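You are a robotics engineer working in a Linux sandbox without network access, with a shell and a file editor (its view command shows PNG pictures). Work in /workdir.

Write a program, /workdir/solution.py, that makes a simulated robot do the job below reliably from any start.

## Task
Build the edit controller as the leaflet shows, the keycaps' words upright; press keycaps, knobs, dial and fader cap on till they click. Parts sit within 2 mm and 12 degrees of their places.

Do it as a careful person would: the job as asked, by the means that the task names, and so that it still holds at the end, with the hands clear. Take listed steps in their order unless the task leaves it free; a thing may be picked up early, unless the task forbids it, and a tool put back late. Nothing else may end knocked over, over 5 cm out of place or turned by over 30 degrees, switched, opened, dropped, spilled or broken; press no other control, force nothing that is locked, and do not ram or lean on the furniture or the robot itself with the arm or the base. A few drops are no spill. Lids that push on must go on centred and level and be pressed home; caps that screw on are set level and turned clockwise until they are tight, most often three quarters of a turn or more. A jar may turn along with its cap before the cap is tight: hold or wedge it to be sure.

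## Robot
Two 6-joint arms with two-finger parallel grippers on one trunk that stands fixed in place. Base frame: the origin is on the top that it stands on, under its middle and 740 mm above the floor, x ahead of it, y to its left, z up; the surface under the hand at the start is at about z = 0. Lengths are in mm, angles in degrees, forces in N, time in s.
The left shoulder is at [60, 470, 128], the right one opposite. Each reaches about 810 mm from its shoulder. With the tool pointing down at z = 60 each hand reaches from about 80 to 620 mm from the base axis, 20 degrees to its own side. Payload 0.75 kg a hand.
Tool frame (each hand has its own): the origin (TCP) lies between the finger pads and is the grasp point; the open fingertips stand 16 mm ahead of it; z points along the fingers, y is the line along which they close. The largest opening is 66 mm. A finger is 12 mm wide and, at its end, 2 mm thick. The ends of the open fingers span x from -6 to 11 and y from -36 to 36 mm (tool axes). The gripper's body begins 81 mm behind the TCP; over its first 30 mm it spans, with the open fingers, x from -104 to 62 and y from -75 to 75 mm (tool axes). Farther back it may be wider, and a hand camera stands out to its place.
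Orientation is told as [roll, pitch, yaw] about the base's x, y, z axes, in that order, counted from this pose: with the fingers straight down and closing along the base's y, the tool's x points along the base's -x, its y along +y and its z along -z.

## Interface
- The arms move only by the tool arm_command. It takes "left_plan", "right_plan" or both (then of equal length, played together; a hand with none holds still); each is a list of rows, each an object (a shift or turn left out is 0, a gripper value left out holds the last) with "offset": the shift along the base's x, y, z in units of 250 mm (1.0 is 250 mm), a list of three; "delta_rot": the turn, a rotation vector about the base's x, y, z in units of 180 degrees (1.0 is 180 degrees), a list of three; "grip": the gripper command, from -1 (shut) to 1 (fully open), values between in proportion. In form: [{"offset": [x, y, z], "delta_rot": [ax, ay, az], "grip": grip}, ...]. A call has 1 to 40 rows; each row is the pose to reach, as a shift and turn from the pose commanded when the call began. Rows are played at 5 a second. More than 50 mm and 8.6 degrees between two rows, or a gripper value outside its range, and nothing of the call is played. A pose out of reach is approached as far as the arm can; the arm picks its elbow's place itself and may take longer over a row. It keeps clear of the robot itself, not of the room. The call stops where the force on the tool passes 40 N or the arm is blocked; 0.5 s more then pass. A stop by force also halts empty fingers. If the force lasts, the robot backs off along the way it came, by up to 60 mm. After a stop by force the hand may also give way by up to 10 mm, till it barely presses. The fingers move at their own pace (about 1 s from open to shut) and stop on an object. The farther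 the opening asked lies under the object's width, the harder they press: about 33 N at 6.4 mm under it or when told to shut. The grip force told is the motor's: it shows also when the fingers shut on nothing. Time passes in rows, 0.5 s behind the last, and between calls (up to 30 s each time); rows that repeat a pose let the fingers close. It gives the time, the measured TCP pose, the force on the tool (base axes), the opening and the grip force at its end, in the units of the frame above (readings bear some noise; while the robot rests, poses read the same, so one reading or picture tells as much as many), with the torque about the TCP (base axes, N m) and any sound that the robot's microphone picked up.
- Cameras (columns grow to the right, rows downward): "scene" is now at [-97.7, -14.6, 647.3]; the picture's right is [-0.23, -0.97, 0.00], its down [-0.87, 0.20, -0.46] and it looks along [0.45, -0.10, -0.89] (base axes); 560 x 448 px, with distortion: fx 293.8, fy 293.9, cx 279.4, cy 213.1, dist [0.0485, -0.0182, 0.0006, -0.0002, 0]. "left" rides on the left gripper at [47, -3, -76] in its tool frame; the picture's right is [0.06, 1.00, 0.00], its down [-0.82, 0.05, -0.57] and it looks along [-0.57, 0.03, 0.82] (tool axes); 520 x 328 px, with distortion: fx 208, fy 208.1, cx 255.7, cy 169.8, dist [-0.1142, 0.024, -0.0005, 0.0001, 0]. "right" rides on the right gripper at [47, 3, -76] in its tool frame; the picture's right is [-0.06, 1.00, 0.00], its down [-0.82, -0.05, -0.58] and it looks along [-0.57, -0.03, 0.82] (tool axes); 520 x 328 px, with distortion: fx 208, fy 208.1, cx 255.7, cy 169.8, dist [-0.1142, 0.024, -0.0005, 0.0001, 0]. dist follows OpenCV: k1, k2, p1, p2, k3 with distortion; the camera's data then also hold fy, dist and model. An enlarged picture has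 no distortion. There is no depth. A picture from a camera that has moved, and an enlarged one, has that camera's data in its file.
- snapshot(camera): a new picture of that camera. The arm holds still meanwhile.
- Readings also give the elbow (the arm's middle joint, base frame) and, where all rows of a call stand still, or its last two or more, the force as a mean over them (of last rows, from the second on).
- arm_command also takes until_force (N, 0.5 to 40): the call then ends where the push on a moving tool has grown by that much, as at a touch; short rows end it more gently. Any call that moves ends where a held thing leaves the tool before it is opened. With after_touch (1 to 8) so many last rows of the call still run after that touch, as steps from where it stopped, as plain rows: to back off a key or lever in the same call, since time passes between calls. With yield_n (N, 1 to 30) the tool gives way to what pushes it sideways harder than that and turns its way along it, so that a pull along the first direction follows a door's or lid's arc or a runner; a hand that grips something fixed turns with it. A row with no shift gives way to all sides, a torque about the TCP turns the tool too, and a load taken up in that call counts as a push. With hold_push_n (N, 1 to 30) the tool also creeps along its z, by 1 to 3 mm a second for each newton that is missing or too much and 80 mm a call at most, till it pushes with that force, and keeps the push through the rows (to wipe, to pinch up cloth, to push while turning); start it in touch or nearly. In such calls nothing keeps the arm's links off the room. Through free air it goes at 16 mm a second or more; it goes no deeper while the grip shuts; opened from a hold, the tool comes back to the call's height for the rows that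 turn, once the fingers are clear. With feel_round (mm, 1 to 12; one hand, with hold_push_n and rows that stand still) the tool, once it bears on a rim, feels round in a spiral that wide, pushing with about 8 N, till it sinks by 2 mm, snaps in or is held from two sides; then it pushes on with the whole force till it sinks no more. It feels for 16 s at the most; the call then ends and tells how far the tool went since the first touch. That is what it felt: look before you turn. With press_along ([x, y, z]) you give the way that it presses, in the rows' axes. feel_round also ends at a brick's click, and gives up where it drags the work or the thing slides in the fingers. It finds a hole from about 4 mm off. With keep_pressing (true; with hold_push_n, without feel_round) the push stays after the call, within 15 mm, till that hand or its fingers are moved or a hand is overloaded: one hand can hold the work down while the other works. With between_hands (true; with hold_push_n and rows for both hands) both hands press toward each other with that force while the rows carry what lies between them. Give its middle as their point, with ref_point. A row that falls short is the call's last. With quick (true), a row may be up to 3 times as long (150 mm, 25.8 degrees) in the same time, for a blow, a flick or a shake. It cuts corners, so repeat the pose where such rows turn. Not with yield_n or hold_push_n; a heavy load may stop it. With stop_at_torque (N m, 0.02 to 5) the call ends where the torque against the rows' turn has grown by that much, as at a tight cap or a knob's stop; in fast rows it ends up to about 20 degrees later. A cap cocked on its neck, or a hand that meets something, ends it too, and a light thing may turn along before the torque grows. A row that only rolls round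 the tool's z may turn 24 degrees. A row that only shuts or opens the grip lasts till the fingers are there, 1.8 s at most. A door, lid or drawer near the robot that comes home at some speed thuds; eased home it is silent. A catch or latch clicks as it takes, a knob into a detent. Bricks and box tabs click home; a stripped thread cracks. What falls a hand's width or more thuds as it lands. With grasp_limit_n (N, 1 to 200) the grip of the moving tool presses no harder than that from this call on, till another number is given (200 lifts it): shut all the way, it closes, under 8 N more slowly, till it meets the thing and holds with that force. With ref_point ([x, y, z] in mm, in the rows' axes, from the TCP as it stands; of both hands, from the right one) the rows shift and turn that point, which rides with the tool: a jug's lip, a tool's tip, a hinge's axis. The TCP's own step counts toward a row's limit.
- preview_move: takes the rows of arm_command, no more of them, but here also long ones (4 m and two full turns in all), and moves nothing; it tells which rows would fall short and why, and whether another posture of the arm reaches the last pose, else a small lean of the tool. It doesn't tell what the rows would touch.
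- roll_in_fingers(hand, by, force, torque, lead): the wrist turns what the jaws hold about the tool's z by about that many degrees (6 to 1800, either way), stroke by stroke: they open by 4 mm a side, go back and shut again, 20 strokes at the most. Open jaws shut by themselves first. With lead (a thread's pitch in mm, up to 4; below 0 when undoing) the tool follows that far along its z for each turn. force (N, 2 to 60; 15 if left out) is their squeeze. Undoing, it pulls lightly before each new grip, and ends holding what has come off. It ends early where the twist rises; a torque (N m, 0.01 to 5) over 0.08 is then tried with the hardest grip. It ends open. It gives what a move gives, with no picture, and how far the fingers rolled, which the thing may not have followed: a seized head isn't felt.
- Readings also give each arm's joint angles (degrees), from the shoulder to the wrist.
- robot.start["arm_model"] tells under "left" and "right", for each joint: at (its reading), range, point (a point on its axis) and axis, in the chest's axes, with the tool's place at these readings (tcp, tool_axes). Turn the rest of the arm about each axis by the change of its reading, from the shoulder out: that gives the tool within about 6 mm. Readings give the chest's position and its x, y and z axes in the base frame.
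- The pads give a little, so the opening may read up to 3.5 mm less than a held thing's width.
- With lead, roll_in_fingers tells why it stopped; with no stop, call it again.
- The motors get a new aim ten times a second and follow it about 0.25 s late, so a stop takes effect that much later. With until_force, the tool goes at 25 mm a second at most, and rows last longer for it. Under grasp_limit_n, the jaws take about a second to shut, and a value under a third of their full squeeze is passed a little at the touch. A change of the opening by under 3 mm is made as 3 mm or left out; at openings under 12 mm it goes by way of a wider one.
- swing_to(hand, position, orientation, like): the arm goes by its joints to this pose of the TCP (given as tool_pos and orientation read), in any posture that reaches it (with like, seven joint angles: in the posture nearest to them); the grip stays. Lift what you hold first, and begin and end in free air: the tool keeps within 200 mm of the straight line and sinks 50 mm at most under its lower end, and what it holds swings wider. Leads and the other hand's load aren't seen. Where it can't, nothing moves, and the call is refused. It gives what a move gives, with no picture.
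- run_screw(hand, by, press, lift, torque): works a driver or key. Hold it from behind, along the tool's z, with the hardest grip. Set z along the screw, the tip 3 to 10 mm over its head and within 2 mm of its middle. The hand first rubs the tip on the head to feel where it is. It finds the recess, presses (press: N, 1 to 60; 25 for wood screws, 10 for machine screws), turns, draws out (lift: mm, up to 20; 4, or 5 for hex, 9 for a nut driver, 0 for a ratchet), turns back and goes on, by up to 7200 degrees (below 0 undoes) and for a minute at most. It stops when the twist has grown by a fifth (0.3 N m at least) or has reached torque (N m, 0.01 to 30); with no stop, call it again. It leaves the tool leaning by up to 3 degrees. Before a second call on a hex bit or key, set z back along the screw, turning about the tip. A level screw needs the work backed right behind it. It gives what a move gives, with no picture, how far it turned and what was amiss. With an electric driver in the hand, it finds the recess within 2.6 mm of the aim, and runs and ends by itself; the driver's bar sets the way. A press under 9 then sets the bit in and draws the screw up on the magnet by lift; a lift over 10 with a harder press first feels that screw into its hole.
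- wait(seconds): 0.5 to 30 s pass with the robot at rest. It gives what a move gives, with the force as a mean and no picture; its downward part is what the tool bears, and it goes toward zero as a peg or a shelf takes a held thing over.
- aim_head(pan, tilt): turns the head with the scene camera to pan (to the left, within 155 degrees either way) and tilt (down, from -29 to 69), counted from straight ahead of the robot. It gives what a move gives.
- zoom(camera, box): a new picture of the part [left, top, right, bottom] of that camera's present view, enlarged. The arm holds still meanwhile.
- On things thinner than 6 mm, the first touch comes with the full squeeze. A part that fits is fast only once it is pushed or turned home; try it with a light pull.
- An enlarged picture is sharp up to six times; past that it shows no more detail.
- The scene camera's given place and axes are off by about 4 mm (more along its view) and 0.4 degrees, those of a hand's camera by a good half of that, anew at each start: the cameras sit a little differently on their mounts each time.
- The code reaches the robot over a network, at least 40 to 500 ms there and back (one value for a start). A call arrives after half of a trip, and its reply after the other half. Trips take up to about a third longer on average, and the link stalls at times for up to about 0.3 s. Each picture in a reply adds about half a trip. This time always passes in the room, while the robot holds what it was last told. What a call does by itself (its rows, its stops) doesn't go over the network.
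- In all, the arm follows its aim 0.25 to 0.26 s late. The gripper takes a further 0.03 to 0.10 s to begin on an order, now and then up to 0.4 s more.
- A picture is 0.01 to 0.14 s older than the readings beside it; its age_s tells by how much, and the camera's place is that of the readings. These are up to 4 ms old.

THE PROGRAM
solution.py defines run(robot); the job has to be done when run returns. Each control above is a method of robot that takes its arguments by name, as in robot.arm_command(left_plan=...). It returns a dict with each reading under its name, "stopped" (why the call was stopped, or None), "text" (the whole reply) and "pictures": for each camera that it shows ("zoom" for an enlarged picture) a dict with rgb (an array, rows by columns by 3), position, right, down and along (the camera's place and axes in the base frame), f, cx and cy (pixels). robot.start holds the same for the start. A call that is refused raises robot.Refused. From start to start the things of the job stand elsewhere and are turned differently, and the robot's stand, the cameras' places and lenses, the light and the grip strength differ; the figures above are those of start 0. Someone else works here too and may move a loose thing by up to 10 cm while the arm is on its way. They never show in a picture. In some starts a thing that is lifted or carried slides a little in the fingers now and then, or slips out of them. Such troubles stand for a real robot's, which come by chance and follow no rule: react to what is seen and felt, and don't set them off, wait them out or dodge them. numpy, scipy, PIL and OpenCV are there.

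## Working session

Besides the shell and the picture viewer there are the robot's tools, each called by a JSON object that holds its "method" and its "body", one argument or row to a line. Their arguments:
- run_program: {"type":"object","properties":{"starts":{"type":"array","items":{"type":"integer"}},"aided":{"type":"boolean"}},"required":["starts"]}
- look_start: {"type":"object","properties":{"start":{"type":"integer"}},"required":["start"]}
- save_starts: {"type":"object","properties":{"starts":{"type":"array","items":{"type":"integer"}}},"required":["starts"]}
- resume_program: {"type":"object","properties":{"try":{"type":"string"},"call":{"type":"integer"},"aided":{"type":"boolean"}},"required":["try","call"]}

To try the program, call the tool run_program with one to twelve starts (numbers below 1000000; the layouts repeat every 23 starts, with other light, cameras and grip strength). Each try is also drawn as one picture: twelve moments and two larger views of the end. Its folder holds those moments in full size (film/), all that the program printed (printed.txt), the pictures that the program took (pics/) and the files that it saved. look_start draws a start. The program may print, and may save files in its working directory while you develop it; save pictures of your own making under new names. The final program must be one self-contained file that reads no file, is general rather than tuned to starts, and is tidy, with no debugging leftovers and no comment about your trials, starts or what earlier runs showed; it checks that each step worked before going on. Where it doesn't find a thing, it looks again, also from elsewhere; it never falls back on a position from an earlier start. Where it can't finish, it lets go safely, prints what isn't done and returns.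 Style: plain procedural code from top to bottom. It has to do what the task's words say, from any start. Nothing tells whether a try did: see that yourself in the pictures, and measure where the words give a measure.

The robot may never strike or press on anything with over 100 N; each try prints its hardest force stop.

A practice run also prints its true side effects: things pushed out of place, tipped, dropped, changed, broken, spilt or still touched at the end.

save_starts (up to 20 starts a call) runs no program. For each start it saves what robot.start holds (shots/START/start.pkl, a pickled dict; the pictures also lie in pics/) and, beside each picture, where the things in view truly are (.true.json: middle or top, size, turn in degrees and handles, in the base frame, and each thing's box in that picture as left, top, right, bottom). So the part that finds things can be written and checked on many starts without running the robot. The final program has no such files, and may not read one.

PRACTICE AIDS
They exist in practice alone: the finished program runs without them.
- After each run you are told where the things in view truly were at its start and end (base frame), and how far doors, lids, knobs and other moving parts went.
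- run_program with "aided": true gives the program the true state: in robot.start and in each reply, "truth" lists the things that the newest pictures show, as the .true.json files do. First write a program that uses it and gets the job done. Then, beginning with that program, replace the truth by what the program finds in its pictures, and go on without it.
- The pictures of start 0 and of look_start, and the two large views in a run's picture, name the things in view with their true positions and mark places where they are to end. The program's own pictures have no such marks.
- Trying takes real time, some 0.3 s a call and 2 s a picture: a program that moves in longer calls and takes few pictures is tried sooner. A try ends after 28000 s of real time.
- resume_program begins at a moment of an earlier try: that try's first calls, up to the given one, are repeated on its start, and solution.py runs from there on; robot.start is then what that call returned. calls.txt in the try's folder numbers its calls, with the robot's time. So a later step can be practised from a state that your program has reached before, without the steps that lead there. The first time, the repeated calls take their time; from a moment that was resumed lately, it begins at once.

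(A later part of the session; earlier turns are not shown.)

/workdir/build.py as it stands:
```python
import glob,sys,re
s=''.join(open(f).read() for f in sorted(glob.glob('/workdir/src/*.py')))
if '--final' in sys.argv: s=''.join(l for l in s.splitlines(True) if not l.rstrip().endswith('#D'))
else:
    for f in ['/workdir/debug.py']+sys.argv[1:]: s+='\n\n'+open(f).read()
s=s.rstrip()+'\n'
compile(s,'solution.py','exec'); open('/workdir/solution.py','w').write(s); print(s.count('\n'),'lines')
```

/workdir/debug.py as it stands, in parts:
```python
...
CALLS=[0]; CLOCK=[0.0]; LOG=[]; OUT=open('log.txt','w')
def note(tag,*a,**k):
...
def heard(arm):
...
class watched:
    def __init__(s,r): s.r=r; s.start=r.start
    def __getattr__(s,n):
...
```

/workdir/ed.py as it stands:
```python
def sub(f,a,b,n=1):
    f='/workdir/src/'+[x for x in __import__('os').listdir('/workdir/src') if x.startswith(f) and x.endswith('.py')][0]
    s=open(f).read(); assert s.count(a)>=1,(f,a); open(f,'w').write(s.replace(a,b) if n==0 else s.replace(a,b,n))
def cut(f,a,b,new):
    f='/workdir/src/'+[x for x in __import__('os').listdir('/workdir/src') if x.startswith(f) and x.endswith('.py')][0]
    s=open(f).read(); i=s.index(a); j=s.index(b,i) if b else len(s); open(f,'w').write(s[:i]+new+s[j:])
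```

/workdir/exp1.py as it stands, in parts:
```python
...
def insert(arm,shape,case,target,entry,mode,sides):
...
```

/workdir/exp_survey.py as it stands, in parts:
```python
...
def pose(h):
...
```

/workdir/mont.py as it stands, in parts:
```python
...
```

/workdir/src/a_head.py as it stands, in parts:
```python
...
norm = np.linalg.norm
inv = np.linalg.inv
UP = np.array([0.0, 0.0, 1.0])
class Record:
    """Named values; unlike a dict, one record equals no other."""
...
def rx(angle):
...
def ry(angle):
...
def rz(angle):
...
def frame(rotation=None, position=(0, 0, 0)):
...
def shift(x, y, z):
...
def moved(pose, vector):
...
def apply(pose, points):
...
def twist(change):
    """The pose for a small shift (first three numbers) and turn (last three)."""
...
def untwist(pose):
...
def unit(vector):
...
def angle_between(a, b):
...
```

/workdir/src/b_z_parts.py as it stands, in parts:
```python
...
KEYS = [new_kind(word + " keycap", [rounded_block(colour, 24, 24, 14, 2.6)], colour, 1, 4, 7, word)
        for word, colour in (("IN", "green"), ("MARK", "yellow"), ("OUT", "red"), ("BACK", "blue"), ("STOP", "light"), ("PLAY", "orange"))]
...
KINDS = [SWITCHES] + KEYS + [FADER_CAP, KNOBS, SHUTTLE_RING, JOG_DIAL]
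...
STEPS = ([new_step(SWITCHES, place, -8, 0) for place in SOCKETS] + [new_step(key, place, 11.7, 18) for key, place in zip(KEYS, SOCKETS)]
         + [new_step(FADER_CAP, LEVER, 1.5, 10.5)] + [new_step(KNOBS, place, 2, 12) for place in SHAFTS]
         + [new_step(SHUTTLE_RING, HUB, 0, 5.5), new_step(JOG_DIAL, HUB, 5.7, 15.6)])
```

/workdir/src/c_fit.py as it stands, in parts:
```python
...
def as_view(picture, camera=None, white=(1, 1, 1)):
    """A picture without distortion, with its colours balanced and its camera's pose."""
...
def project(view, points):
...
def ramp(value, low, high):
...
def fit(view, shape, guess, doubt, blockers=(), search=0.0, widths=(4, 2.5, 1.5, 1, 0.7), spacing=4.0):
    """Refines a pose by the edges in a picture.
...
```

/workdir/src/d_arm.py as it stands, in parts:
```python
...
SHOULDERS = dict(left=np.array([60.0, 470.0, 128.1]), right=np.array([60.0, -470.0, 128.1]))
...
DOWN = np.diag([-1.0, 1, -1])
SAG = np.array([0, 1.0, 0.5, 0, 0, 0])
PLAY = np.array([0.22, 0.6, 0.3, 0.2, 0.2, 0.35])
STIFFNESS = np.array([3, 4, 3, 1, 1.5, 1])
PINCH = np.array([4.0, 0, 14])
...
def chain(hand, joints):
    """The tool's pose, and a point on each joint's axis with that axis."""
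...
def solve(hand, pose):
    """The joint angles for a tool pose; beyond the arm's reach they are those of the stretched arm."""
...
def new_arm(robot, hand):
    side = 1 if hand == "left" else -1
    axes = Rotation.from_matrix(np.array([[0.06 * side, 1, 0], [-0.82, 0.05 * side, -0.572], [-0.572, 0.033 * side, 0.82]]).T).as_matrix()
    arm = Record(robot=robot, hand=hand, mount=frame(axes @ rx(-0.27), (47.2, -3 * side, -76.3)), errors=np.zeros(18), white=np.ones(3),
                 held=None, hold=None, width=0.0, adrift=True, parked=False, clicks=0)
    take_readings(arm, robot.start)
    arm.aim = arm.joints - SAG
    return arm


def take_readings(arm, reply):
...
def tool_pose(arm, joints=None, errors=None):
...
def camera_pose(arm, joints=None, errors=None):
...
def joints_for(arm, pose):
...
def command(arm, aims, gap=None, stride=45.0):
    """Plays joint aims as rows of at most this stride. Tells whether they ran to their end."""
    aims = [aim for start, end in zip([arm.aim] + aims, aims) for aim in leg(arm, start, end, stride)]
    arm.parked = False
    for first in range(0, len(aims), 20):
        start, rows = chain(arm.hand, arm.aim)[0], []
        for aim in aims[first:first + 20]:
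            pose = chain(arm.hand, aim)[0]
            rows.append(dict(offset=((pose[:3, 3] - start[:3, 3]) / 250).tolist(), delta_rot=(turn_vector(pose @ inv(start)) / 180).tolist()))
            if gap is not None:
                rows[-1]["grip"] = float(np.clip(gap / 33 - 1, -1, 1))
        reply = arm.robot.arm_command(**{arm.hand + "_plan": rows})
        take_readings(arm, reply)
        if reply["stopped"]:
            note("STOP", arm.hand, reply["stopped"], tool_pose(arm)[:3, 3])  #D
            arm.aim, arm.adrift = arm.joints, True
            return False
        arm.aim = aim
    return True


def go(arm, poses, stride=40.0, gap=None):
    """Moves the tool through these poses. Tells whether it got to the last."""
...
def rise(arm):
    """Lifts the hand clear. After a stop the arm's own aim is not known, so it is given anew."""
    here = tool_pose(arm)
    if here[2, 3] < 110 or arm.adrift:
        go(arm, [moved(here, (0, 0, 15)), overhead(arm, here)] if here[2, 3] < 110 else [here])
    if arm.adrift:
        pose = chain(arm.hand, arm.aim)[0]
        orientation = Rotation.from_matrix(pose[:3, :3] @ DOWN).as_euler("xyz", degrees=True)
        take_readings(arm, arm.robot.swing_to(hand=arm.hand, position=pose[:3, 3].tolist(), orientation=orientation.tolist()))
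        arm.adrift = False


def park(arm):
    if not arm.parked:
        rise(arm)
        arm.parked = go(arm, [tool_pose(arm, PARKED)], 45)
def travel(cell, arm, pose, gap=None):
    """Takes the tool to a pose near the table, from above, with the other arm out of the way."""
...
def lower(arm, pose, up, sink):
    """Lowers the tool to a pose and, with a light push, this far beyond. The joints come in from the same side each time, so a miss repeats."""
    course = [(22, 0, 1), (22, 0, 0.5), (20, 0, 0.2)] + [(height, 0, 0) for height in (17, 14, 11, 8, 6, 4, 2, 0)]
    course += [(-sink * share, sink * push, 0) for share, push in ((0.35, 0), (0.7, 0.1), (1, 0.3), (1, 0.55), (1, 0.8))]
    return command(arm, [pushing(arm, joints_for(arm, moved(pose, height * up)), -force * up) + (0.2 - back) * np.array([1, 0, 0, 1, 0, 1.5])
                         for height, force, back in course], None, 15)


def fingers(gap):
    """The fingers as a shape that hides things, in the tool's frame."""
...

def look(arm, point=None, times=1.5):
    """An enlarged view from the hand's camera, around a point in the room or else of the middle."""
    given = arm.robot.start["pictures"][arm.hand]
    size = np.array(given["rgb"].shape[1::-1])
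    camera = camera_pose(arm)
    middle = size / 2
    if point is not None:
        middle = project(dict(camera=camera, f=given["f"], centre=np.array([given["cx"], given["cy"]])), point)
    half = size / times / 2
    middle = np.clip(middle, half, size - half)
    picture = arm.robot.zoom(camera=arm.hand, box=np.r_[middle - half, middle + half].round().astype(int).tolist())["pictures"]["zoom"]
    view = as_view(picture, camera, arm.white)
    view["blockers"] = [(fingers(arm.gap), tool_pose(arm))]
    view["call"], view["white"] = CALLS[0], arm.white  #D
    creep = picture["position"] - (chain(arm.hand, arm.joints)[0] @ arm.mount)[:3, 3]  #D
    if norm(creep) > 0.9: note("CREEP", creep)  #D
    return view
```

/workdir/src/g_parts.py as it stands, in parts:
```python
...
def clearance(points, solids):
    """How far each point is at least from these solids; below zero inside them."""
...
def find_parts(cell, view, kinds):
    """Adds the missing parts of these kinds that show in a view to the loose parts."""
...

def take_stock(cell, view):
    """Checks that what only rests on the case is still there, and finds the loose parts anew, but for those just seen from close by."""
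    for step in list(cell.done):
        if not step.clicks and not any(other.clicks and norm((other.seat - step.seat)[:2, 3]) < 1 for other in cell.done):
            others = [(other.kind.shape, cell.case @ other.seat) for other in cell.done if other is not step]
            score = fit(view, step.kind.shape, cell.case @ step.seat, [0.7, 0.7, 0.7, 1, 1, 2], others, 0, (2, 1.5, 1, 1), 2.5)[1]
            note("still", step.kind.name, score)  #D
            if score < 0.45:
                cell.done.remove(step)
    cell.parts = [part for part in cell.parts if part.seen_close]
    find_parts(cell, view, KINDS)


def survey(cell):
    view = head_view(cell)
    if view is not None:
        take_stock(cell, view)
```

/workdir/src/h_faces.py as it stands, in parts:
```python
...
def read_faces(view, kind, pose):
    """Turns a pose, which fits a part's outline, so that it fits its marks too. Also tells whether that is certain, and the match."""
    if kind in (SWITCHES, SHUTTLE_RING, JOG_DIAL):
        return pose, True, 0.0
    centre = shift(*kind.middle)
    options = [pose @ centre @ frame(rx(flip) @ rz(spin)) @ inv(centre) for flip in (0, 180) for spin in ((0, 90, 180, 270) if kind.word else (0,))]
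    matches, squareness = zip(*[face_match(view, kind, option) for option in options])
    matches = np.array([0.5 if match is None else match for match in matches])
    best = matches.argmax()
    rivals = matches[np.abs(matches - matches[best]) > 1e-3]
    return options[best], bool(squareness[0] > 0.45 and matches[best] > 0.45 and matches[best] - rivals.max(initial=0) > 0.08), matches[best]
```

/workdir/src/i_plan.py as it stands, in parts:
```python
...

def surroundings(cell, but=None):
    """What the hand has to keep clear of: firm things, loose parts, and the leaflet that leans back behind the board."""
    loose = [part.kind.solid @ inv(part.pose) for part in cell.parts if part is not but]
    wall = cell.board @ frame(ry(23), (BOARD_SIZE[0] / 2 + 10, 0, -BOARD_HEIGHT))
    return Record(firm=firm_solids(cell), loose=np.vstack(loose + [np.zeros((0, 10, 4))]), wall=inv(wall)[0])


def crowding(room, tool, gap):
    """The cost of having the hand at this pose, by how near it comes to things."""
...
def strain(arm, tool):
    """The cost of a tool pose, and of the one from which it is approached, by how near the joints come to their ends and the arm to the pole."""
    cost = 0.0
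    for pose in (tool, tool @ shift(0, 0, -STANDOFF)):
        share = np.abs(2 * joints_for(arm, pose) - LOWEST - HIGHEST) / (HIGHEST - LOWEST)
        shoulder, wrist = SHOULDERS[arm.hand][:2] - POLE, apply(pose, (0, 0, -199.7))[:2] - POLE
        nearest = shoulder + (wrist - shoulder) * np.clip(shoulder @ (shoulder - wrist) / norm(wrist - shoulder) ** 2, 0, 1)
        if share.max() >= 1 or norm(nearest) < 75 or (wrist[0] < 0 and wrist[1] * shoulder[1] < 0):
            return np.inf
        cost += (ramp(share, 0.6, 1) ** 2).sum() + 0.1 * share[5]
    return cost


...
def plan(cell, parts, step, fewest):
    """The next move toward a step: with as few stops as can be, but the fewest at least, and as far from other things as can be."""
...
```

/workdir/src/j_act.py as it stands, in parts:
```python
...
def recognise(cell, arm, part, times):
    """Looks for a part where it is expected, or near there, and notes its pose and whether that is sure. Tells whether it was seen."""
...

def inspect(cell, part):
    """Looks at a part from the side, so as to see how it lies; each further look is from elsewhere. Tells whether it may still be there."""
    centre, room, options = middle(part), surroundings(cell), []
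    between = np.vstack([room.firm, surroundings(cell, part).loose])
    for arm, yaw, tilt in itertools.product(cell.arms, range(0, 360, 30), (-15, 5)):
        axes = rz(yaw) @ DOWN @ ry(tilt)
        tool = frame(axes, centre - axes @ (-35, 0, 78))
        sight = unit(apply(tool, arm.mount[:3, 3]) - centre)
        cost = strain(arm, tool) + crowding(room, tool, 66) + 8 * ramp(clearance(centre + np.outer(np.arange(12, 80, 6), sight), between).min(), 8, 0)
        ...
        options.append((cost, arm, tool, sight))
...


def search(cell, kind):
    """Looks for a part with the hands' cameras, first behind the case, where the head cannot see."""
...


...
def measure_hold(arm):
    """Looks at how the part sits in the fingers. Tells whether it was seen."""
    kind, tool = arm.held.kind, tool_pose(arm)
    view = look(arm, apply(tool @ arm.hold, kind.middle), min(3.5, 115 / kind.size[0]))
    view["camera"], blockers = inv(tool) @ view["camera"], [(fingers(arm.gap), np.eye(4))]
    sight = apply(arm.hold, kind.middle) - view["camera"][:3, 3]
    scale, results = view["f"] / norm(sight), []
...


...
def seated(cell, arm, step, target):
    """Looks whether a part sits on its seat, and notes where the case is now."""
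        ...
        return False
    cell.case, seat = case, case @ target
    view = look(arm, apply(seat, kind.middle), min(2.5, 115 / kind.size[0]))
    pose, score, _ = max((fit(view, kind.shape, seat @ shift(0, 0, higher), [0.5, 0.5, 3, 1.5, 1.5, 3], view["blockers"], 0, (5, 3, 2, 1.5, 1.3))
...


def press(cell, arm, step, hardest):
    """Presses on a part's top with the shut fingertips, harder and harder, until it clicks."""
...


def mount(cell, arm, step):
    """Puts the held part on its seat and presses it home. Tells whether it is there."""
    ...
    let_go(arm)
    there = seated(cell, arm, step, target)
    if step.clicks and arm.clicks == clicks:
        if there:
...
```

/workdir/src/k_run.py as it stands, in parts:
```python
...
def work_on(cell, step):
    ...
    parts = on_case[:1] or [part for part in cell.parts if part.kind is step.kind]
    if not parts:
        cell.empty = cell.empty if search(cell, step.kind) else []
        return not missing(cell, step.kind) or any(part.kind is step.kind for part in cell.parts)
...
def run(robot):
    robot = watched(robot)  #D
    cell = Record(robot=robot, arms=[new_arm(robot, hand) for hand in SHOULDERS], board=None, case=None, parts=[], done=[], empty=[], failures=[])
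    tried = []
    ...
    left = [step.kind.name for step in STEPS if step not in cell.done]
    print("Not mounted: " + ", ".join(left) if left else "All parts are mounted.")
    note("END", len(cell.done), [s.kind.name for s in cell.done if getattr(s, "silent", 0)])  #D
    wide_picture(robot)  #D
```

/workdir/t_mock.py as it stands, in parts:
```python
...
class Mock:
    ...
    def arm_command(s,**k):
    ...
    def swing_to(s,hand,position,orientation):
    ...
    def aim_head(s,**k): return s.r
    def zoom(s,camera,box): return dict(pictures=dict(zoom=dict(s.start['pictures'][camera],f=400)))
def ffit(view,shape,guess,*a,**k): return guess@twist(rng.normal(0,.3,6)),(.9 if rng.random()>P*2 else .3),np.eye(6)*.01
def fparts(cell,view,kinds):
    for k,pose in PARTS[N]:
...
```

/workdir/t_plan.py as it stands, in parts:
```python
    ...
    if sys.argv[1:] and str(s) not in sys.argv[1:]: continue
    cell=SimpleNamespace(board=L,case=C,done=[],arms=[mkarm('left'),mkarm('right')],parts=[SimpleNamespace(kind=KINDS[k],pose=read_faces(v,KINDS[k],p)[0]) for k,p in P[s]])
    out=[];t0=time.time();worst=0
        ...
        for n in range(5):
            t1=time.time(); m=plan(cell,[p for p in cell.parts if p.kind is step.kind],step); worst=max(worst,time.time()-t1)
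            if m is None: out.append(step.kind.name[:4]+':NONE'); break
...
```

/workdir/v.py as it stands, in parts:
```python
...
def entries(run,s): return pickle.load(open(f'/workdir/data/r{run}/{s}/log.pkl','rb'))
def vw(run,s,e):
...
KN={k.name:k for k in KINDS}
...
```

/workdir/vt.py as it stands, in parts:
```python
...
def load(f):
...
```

```bash
cd /workdir && cp -r src data/src_018 && cat > e1.py <<'E'
from ed import *
# A: joints from each picture
sub('d','''    take_readings(arm, robot.start)
    arm.aim = arm.joints - SAG
''','''    take_readings(arm, robot.start)
    arm.aim = arm.joints - SAG
    arm.camera_to_tool = inv(as_view(robot.start["pictures"][hand])["camera"]) @ chain(hand, arm.joints)[0]
''')
cut('d','def look(',None,'''def look(arm, point=None, times=1.5):
    """An enlarged view from the hand's camera, around a point in the room or else of the middle. The arm may have settled since its last reading."""
    given = arm.robot.start["pictures"][arm.hand]
    size = np.array(given["rgb"].shape[1::-1])
    middle = size / 2
    if point is not None:
        middle = project(dict(camera=camera_pose(arm), f=given["f"], centre=np.array([given["cx"], given["cy"]])), point)
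    half = size / times / 2
    middle = np.clip(middle, half, size - half)
    picture = arm.robot.zoom(camera=arm.hand, box=np.r_[middle - half, middle + half].round().astype(int).tolist())["pictures"]["zoom"]
    view = as_view(picture, None, arm.white)
    creep = tool_pose(arm)[:3, 3]  #D
    arm.joints = solve(arm.hand, view["camera"] @ arm.camera_to_tool)
    view.update(camera=camera_pose(arm), blockers=[(fingers(arm.gap), tool_pose(arm))])
    view["call"], view["white"] = CALLS[0], arm.white  #D
    if norm(tool_pose(arm)[:3, 3] - creep) > 1: note("CREEP", tool_pose(arm)[:3, 3] - creep)  #D
    return view


''')
sub('j','''    kind, tool = arm.held.kind, tool_pose(arm)
    view = look(arm, apply(tool @ arm.hold, kind.middle), min(3.5, 115 / kind.size[0]))
    view["camera"], blockers = inv(tool) @ view["camera"], [(fingers(arm.gap), np.eye(4))]
''','''    kind = arm.held.kind
    view = look(arm, apply(tool_pose(arm) @ arm.hold, kind.middle), min(3.5, 115 / kind.size[0]))
    view["camera"], blockers = inv(tool_pose(arm)) @ view["camera"], [(fingers(arm.gap), np.eye(4))]
''')
# shortfalls and refusals
sub('d','''        reply = arm.robot.arm_command(**{arm.hand + "_plan": rows})
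        take_readings(arm, reply)
        if reply["stopped"]:
            note("STOP", arm.hand, reply["stopped"], tool_pose(arm)[:3, 3])  #D
''','''        reply = arm.robot.arm_command(**{arm.hand + "_plan": rows})
        take_readings(arm, reply)
        short = "out of reach" in reply["text"]
        arm.adrift = arm.adrift or short
        if reply["stopped"] or (short and np.abs(arm.joints - SAG - aim).max() > 3):
            note("STOP", arm.hand, reply["stopped"], tool_pose(arm)[:3, 3], heard(arm))  #D
''')
sub('d','''        take_readings(arm, arm.robot.swing_to(hand=arm.hand, position=pose[:3, 3].tolist(), orientation=orientation.tolist()))
        arm.adrift = False
''','''        try:
            take_readings(arm, arm.robot.swing_to(hand=arm.hand, position=pose[:3, 3].tolist(), orientation=orientation.tolist()))
            arm.adrift = False
        except arm.robot.Refused:
            note("REFUSED")  #D
            arm.aim = arm.joints - SAG
''')
sub('d','''After a stop the arm's own aim is not known, so it is given anew.''','''After a stop the arm's own aim is not known, so it is given anew.''')
# aim ahead
sub('d','''    course = [(22, 0, 1)''','''    pose = moved(pose, -rz(joints_for(arm, pose)[0]) @ DRIFT)
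    course = [(22, 0, 1)''')
sub('d','''STIFFNESS =''','''DRIFT = np.array([1.5, 0.6, 0])
STIFFNESS =''')
sub('d','''SAG = np.array''','''# How the joints lag: by their weight, by their friction, outward and sideways on the way down (mm), and under a torque (N m a degree).
SAG = np.array''')
# own foot
sub('i','''

def surroundings''','''# The points of the hand that come nearest to the arm's own foot.
BULK = np.array([(0, 30, -40), (0, -30, -40), (-58, 0, -98)] + [(x, y, -110) for x in (-35, 35) for y in (-23, 23)])


def surroundings''')
sub('i','''by how near the joints come to their ends and the arm to the pole."""''','''by how near the joints come to their ends and the arm to the robot."""''')
sub('i','''        if share.max() >= 1 or norm(nearest) < 75 or (wrist[0] < 0 and wrist[1] * shoulder[1] < 0):
            return np.inf
        cost += (ramp(share, 0.6, 1) ** 2).sum() + 0.1 * share[5]
''','''        foot = norm(apply(pose, BULK) - SHOULDERS[arm.hand] * (1, 1, 0.2), axis=1).min()
        if share.max() >= 1 or foot < 145 or norm(nearest) < 75 or (wrist[0] < 0 and wrist[1] * shoulder[1] < 0):
            return np.inf
        cost += (ramp(share, 0.6, 1) ** 2).sum() + 0.1 * share[5] + 15 * ramp(foot, 174, 145) ** 2
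''')
# faces
sub('h','''    rivals = matches[np.abs(matches - matches[best]) > 1e-3]
    return options[best], bool(squareness[0] > 0.45 and matches[best] > 0.45 and matches[best] - rivals.max(initial=0) > 0.08), matches[best]
''','''    word_shows = (view["camera"][:3, 3] - options[best][:3, 3]) @ options[best][:3, 2] > kind.middle[2]
    rivals = [match for k, match in enumerate(matches) if k != best and (word_shows or options[k][:3, 2] @ options[best][:3, 2] < 0)]
    return options[best], bool(squareness[0] > 0.45 and matches[best] > 0.45 and matches[best] - max(rivals) > 0.08), matches[best]
''')
E
python3 e1.py && python3 - <<'E'
import re
s=open('/workdir/debug.py').read()
s=s.replace("s.r=r; s.start=r.start","s.r=r; s.start=r.start; s.Refused=r.Refused")
open('/workdir/debug.py','w').write(s)
E
cd /workdir && python3 t_face2.py; sed -i 's/SimpleNamespace(board=L,case=C,done=\[\]/SimpleNamespace(failures=[],board=L,case=C,done=[]/; s/is step.kind\],step)/is step.kind],step,0)/; s/parts=\[SimpleNamespace/parts=[Record/' t_plan.py; python3 t_plan.py 0 2 8 15 18 | sed -E 's/swit:[lr][0-9]+ //g'
```

```text
10 305 see MARK keycap [0. 0. 0. 0. 0. 0. 0. 0.] 0.06 -0.0
10 430 see PLAY keycap [0.25 0.01 0.23 0.   0.13 0.1  0.13 0.1 ] 0.14 0.0
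10 440 see PLAY keycap [0.83 0.   0.49 0.01 0.06 0.06 0.06 0.06] 0.42 1.0
21 219 see MARK keycap [0.51 0.   0.56 0.01 0.17 0.17 0.17 0.17] 0.08 0.0
21 288 see BACK keycap [ 0. -0.  0.  0.  0.  0.  0.  0.] 0.03 -0.02Traceback (most recent call last):
  File "/workdir/t_face2.py", line 14, in <module>
    cv2.imwrite('m.png',np.vstack([np.hstack(ims[i:i+4]) for i in(0,4)]))
                        ~~~~~~~~~^^^^^^^^^^^^^^^^^^^^^^^^^^^^^^^^^^^^^^^
    return _nx.concatenate(arrs, 0, dtype=dtype, casting=casting)
           ~~~~~~~~~~~~~~~^^^^^^^^^^^^^^^^^^^^^^^^^^^^^^^^^^^^^^^
ValueError: all the input array dimensions except for the concatenation axis must match exactly, but along dimension 1, the array at index 0 has size 960 and the array at index 1 has size 240
Traceback (most recent call last):
  File "/workdir/t_plan.py", line 6, in <module>
    cell=SimpleNamespace(failures=[],board=L,case=C,done=[],arms=[mkarm('left'),mkarm('right')],parts=[Record(kind=KINDS[k],pose=read_faces(v,KINDS[k],p)[0]) for k,p in P[s]])
         ^^^^^^^^^^^^^^^
NameError: name 'SimpleNamespace' is not defined
```

```bash
cd /workdir && sed -i 's/SimpleNamespace/Record/g' t_plan.py; python3 t_plan.py 0 2 8 15 18 | sed -E 's/swit:[lr][0-9]+ //g'
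```

```text
0 2s worst 0s (l7 35>-55 @130,160) IN k:r3 MARK:r1 OUT :r1 (r8 30>30 @270,-346) (r7 -25>41 @265,-350) BACK:r1 STOP:r0 (r20 0>-36 @130,-260) PLAY:r0 (l0 0>0 @115,-5) fade:r0 (l0 0>0 @115,-5) knob:r0 (r3 0>0 @134,-73) (r8 25>-46 @130,-80) knob:r0 shut:r2 jog :r0
8 2s worst 0s IN k:r0 MARK:r1 OUT :r0 (r8 10>10 @137,-261) (r6 25>-41 @130,-260) BACK:r0 STOP:r0 PLAY:r0 (l0 0>0 @130,-5) fade:r0 (l0 0>0 @130,-5) knob:r0 (l0 0>0 @130,-5) knob:r0 shut:r2 jog :r0
15 2s worst 0s (l0 0>0 @115,10) (l6 35>-49 @85,130) (l9 40>-50 @115,175) IN k:r0 MARK:r1 OUT :r1 (r10 20>20 @90,-241) (r7 20>-46 @85,-245) BACK:r0 STOP:r0 PLAY:r0 fade:l2 (l0 0>0 @115,10) knob:r0 (l0 0>0 @115,10) knob:r0 shut:r2 jog :r0
18 1s worst 0s (l6 40>-50 @115,115) IN k:r0 MARK:r0 OUT :r0 (r7 15>15 @137,-261) (r6 25>-41 @130,-260) BACK:r0 STOP:r0 PLAY:r0 fade:l1 (l0 0>0 @115,25) knob:r0 (l0 0>0 @115,25) knob:r0 shut:r2 jog :r0
```

```bash
cd /workdir && cat > t_sweep.py <<'E'
from dev import *
S=pickle.load(open('data/scene.pkl','rb'))
rng=np.random.default_rng(1)
mk=lambda h:Record(hand=h,errors=np.zeros(18))
cell=Record(failures=[],board=S[0][1],case=S[0][2],done=STEPS[:9],arms=[mk('left'),mk('right')],parts=[])
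for r in (110,125,140,155):
  for name,R,z in(('up',np.eye(3),7),('lying',rx(90),12)):
    out=[]
    for yaw in range(0,180 if name=='lying' else 90,22):
        k=KEYS[3]; c=SHOULDERS['right']*(1,1,0)+rz(50)@(r,0,z); A=rz(yaw)@R
        p=Record(kind=k,pose=frame(A,c-A@k.middle)); cell.parts=[p]; t=time.time(); m=plan(cell,[p],STEPS[9],0)
        out.append(f"{'-' if m is None else round(m.cost)}/{time.time()-t:.0f}s")
    print(r,name,*out,flush=True)
E
timeout 550 python3 t_sweep.py
```

```text
110 up -/0s -/0s 19/0s -/0s -/0s
110 lying -/0s -/0s 18/0s 22/0s -/0s -/0s 17/0s 19/0s -/0s
125 up -/0s 17/0s 9/0s 12/0s -/0s
125 lying 22/0s 16/0s 9/0s 11/0s 21/0s 15/0s 8/0s 9/0s 18/0s
140 up 12/0s 8/0s 4/0s 6/0s 11/0s
140 lying 12/0s 8/0s 5/0s 6/0s 12/0s 7/0s 6/0s 6/0s 10/0s
155 up 6/0s 3/0s 5/0s 8/0s 6/0s
155 lying 6/0s 5/0s 4/0s 4/0s 8/0s 6/0s 6/0s 6/0s 6/0s
```

```bash
cd /workdir && cat > t_seat.py <<'E'
from v import *
def test(v,kind,seat,bl):
    res=[]
    for higher,search in ((0,0),(0,2.5),(3,0),(7,0),(7,2.5)):
        pose,score,_=fit(v,kind.shape,seat@shift(0,0,higher),[0.5,0.5,1.5,1,1,3],bl,search,(5,3,2,1.5,1.3))
        miss=untwist(inv(seat)@pose)
        res.append((score-0.01*min(norm(miss[:5]),5),miss))
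    return max(res,key=lambda r:r[0])
for s in (4,10,12,19,21,14,0,8):
    E=entries(18,s); out=[]; neg=[]
    for i,e in enumerate(E):
        if e['tag']=='after':
            v=vw(18,s,e); k=KN[e['args'][0]]; bl=[(fingers(E[i-1]['gap']),E[i-1]['tool'])]; st=next(x for x in STEPS if x.kind is k)
            sc,m=test(v,k,e['guess'],bl)
            if sc<.65 or norm(m[:2])>1.3 or abs(m[2]-1)>1.5 or norm(m[3:5])>3: out.append(f'{k.name[:4]} {sc:.2f} {m.round(1)}')
            sc,m=test(v,k,e['guess']@shift(0,0,-st.depth),bl); neg.append(f'{k.name[:2]}{m[2]:.0f}/{norm(m[:2]):.0f}')
    print(s,*out,sep='; '); print('   raised:',*neg)
E
python3 t_seat.py
```

```text
4; shut 0.78 [-0.4 -0.3 -1.7  0.9 -0.3 -1.2]
   raised: sw9/1 sw8/1 sw9/0 sw9/0 sw8/0 sw8/0 IN8/1 MA9/1 OU8/1 BA7/0 ST8/0 PL8/0 fa10/0 kn10/0 kn10/0 sh4/1 jo10/0
10; knob 0.62 [ 0.4  0.2  1.2 -0.6  0.5  2. ]; shut 0.83 [ 0.  -0.3 -1.4  0.3 -0.2  1.2]
   raised: sw8/0 sw8/0 sw8/0 sw8/1 sw9/0 sw8/0 IN8/0 MA8/0 OU7/0 BA7/0 ST8/1 PL8/1 fa9/0 kn10/1 kn10/1 sh4/0 jo11/0
12; shut 0.83 [-0.5 -0.1 -1.  -0.1 -0.3 -0.2]
   raised: sw8/1 sw8/0 sw8/0 sw8/1 sw8/1 sw8/1 IN8/1 MA7/1 OU8/1 BA7/1 ST8/1 PL8/1 fa10/0 kn10/0 kn10/1 sh4/1 jo11/0
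19; swit 0.77 [-0.   1.3 -3.8  0.5  1.9 -0.6]; shut 0.80 [-0.1 -0.3 -0.9  0.8 -0.4  2. ]
   raised: sw9/0 sw8/1 sw9/0 sw9/1 sw8/0 sw4/1 sw8/1 IN7/1 MA8/1 OU8/0 BA8/1 ST8/1 PL8/0 fa10/0 kn10/0 kn11/0 sh4/0 jo10/0
21; shut 0.80 [-0.7 -0.4 -2.6  0.4 -0.3 -0. ]; shut 0.82 [ 1.  -0.1 -1.2 -0.9 -0.  -1.9]
   raised: sw9/1 sw8/1 sw8/0 sw9/1 sw8/1 sw8/1 IN7/1 MA6/1 OU6/0 BA7/1 ST8/1 PL7/1 fa10/0 kn10/1 kn10/0 sh3/1 sh4/1 jo10/0
14; swit 0.74 [-1.1  0.5  0.8  0.3  3.4 -0.7]; IN k 0.79 [ 1.9  0.6  0.2 -0.2  1.   0.1]
   raised: sw8/1 sw8/1 sw8/0 sw8/0 sw8/1 sw8/0 IN6/2
0; swit 0.74 [-0.8 -0.9  1.2 -3.6  0.1 -0.8]
   raised: sw8/1 sw9/0 sw8/0 sw9/1 sw8/1 sw8/1 IN8/0 MA8/0 OU7/1
8
   raised: sw8/1 sw8/0 sw8/0 sw7/1 sw8/1 sw8/0 IN8/1 MA6/1 OU8/1
```

```bash
cd /workdir && cat > e2.py <<'E'
from ed import *
cut('j','def inspect(','def search(','''def lookout(cell, part):
    """The best place from which a hand can look at a part from the side, unlike those of earlier looks: its cost, arm, tool pose and direction."""
    centre, room, options = middle(part), surroundings(cell), []
    between = np.vstack([room.firm, surroundings(cell, part).loose])
    for arm, yaw, tilt in itertools.product(cell.arms, range(0, 360, 30), (-15, 5)):
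        axes = rz(yaw) @ DOWN @ ry(tilt)
        tool = frame(axes, centre - axes @ (-35, 0, 78))
        sight = unit(apply(tool, arm.mount[:3, 3]) - centre)
        cost = strain(arm, tool) + crowding(room, tool, 66) + 8 * ramp(clearance(centre + np.outer(np.arange(12, 80, 6), sight), between).min(), 8, 0)
        cost += 10 * ramp(abs(sight @ part.pose[:3, 2]), 0.75, 0.3) + sum(6 * ramp(angle_between(sight, other), 70, 20) for other in part.looks)
        options.append((cost, arm, tool, sight))
    return min(options, key=lambda option: option[0])


def inspect(cell, part):
    """Looks at how a part lies. Tells whether it may still be there."""
    cost, arm, tool, sight = lookout(cell, part)
    note("inspect", part.kind.name, arm.hand, cost)  #D
    part.looks.append(sight)
    if cost < 100 and not travel(cell, arm, tool, 66):
        return True
    seen = cost < 100 and recognise(cell, arm, part, 2.5)
    part.known = part.known or (seen and len(part.looks) >= 3)
    return seen or len(part.looks) < 2


''')
cut('j','''    cell.case, seat = case, case @ target
''','def press(','''    cell.case, seat, results = case, case @ target, []
    view = look(arm, apply(seat, kind.middle), min(2.5, 115 / kind.size[0]))
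    for higher, reach in ((0, 0), (0, 2.5), (3, 0), (7, 0), (7, 2.5)):
        pose, score, _ = fit(view, kind.shape, seat @ shift(0, 0, higher), [0.5, 0.5, 1.5, 1, 1, 3], view["blockers"], reach, (5, 3, 2, 1.5, 1.3))
        miss = untwist(inv(seat) @ pose)
        results.append((score - 0.01 * min(norm(miss[:5]), 5), miss))
    score, miss = max(results, key=lambda r: r[0])
    note("after", kind.name, score, miss, view=view, guess=seat, pose=seat @ twist(miss))  #D
    return score > 0.48 and norm(miss[:2]) < 2.5 and -5 < miss[2] < 2 + 2 * step.clicks and norm(miss[3:5]) < 7


def found_seated(cell, step):
    """Goes to look whether a part that shows nowhere else is on its seat."""
    cost, arm, tool, _ = lookout(cell, Record(kind=step.kind, pose=cell.case @ step.seat, looks=[]))
    note("LOOK AT SEAT", step.kind.name, cost)  #D
    return cost < 100 and travel(cell, arm, tool, 66) and seated(cell, arm, step, step.seat)


''')
cut('j','''    there = seated(cell, arm, step, target)
''',None,'''    aside = moved(tool_pose(arm), 15 * UP - 10 * rz(arm.joints[0])[:, 0])
    there = seated(cell, arm, step, target) or (go(arm, [aside]) and seated(cell, arm, step, target))
    for hardest in (35, 38):
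        if there and step.clicks and arm.clicks == clicks:
            press(cell, arm, step, hardest)
    if there and step.clicks and arm.clicks == clicks:
        note("NO CLICK", step.kind.name)  #D
        cell.silent.append(step)
    if there or (step.clicks and arm.clicks > clicks):
        cell.done.append(step)
    return step in cell.done
''')
cut('g','def take_stock(','def survey(','''def take_stock(cell, view):
    """Finds the loose parts anew, but for those just seen from close by, and checks that what only rests on the case is still there."""
    cell.parts = [part for part in cell.parts if part.seen_close]
    find_parts(cell, view, KINDS)
    for step in list(cell.done):
        seat = cell.case @ step.seat
        others = [(one.kind.shape, cell.case @ one.seat) for one in cell.done if one is not step] + [(one.kind.shape, one.pose) for one in cell.parts]
        if not step.clicks and all(norm((pose - seat)[:2, 3]) > 20 for _, pose in others):
            score = fit(view, step.kind.shape, seat, [0.7, 0.7, 0.7, 1, 1, 2], others, 0, (2, 1.5, 1, 1), 2.5)[1]
            note("still", step.kind.name, score)  #D
            if score < 0.45:
                cell.done.remove(step)
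                find_parts(cell, view, [step.kind])


''')
sub('k','''    if not parts:
''','''    if not parts and not step.clicks and found_seated(cell, step):
        cell.done.append(step)
        return True
    if not parts:
''')
sub('k','empty=[], failures=[])','silent=[], empty=[], failures=[])')
sub('k','< 16:','< 20:')
sub('k','''    print("Not mounted: " + ", ".join(left) if left else "All parts are mounted.")
    note("END", len(cell.done), [s.kind.name for s in cell.done if getattr(s, "silent", 0)])  #D
''','''    print("Not mounted: " + ", ".join(left) if left else "All parts are mounted.")
    if cell.silent:
        print("Pressed, but no click was heard: " + ", ".join(step.kind.name for step in cell.silent))
    note("END", len(cell.done))  #D
''')
E
python3 e2.py && python3 - <<'E'
s=open('/workdir/t_mock.py').read()
s=s.replace("def zoom(s,camera,box): return dict(pictures=dict(zoom=dict(s.start['pictures'][camera],f=400)))",
"""def zoom(s,camera,box):
        a=[x for x in CELL[0].arms if x.hand==camera][0]; T=chain(camera,a.joints)[0]@inv(a.camera_to_tool)
        return dict(pictures=dict(zoom=dict(s.start['pictures'][camera],f=400,position=T[:3,3],right=T[:3,0],down=T[:3,1],along=T[:3,2])))""")
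open('/workdir/t_mock.py','w').write(s)
E
timeout 550 python3 t_mock.py 0 5; python3 build.py; python3 - <<'E'
import sys; sys.path.insert(0,'/workdir')
from dev import *
for n in (0,5):
  s=pickle.load(open(f'/workdir/shots/{n}/start.pkl','rb'))
  for h in SHOULDERS:
    a=new_arm(Record(start=s),h); print(untwist(a.camera_to_tool@a.mount))
E
```

```text
All parts are mounted.
0 0 0 5 {'MOVE': 26, 'UNFIT': 1, 'TROUBLE': 1, 'PUT ASIDE': 1, 'END': 1}
All parts are mounted.
1 3 0.03 5 {'MOVE': 26, 'MISSED': 1, 'END': 1}
All parts are mounted.
2 7 0.08 4 {'MOVE': 31, 'MISSED': 6, 'STOP': 3, 'search': 2, 'UNFIT': 1, 'TROUBLE': 1, 'END': 1}
All parts are mounted.
3 8 0 4 {'MOVE': 22, 'END': 1}
All parts are mounted.
4 10 0.03 5 {'MOVE': 27, 'MISSED': 2, 'STOP': 1, 'SHORT': 1, 'END': 1}
1609 lines
[-0.58  0.84 -0.9  -0.11 -0.01 -0.06]
[ 0.16  1.36  0.45 -0.08  0.08 -0.02]
[ 0.35  0.89 -0.97 -0.19 -0.05 -0.  ]
[ 1.14  0.37 -0.39 -0.18  0.04  0.04]
```

```bash
cd /workdir; cp solution.py data/solution_020.py
```

```text
(no output)
```

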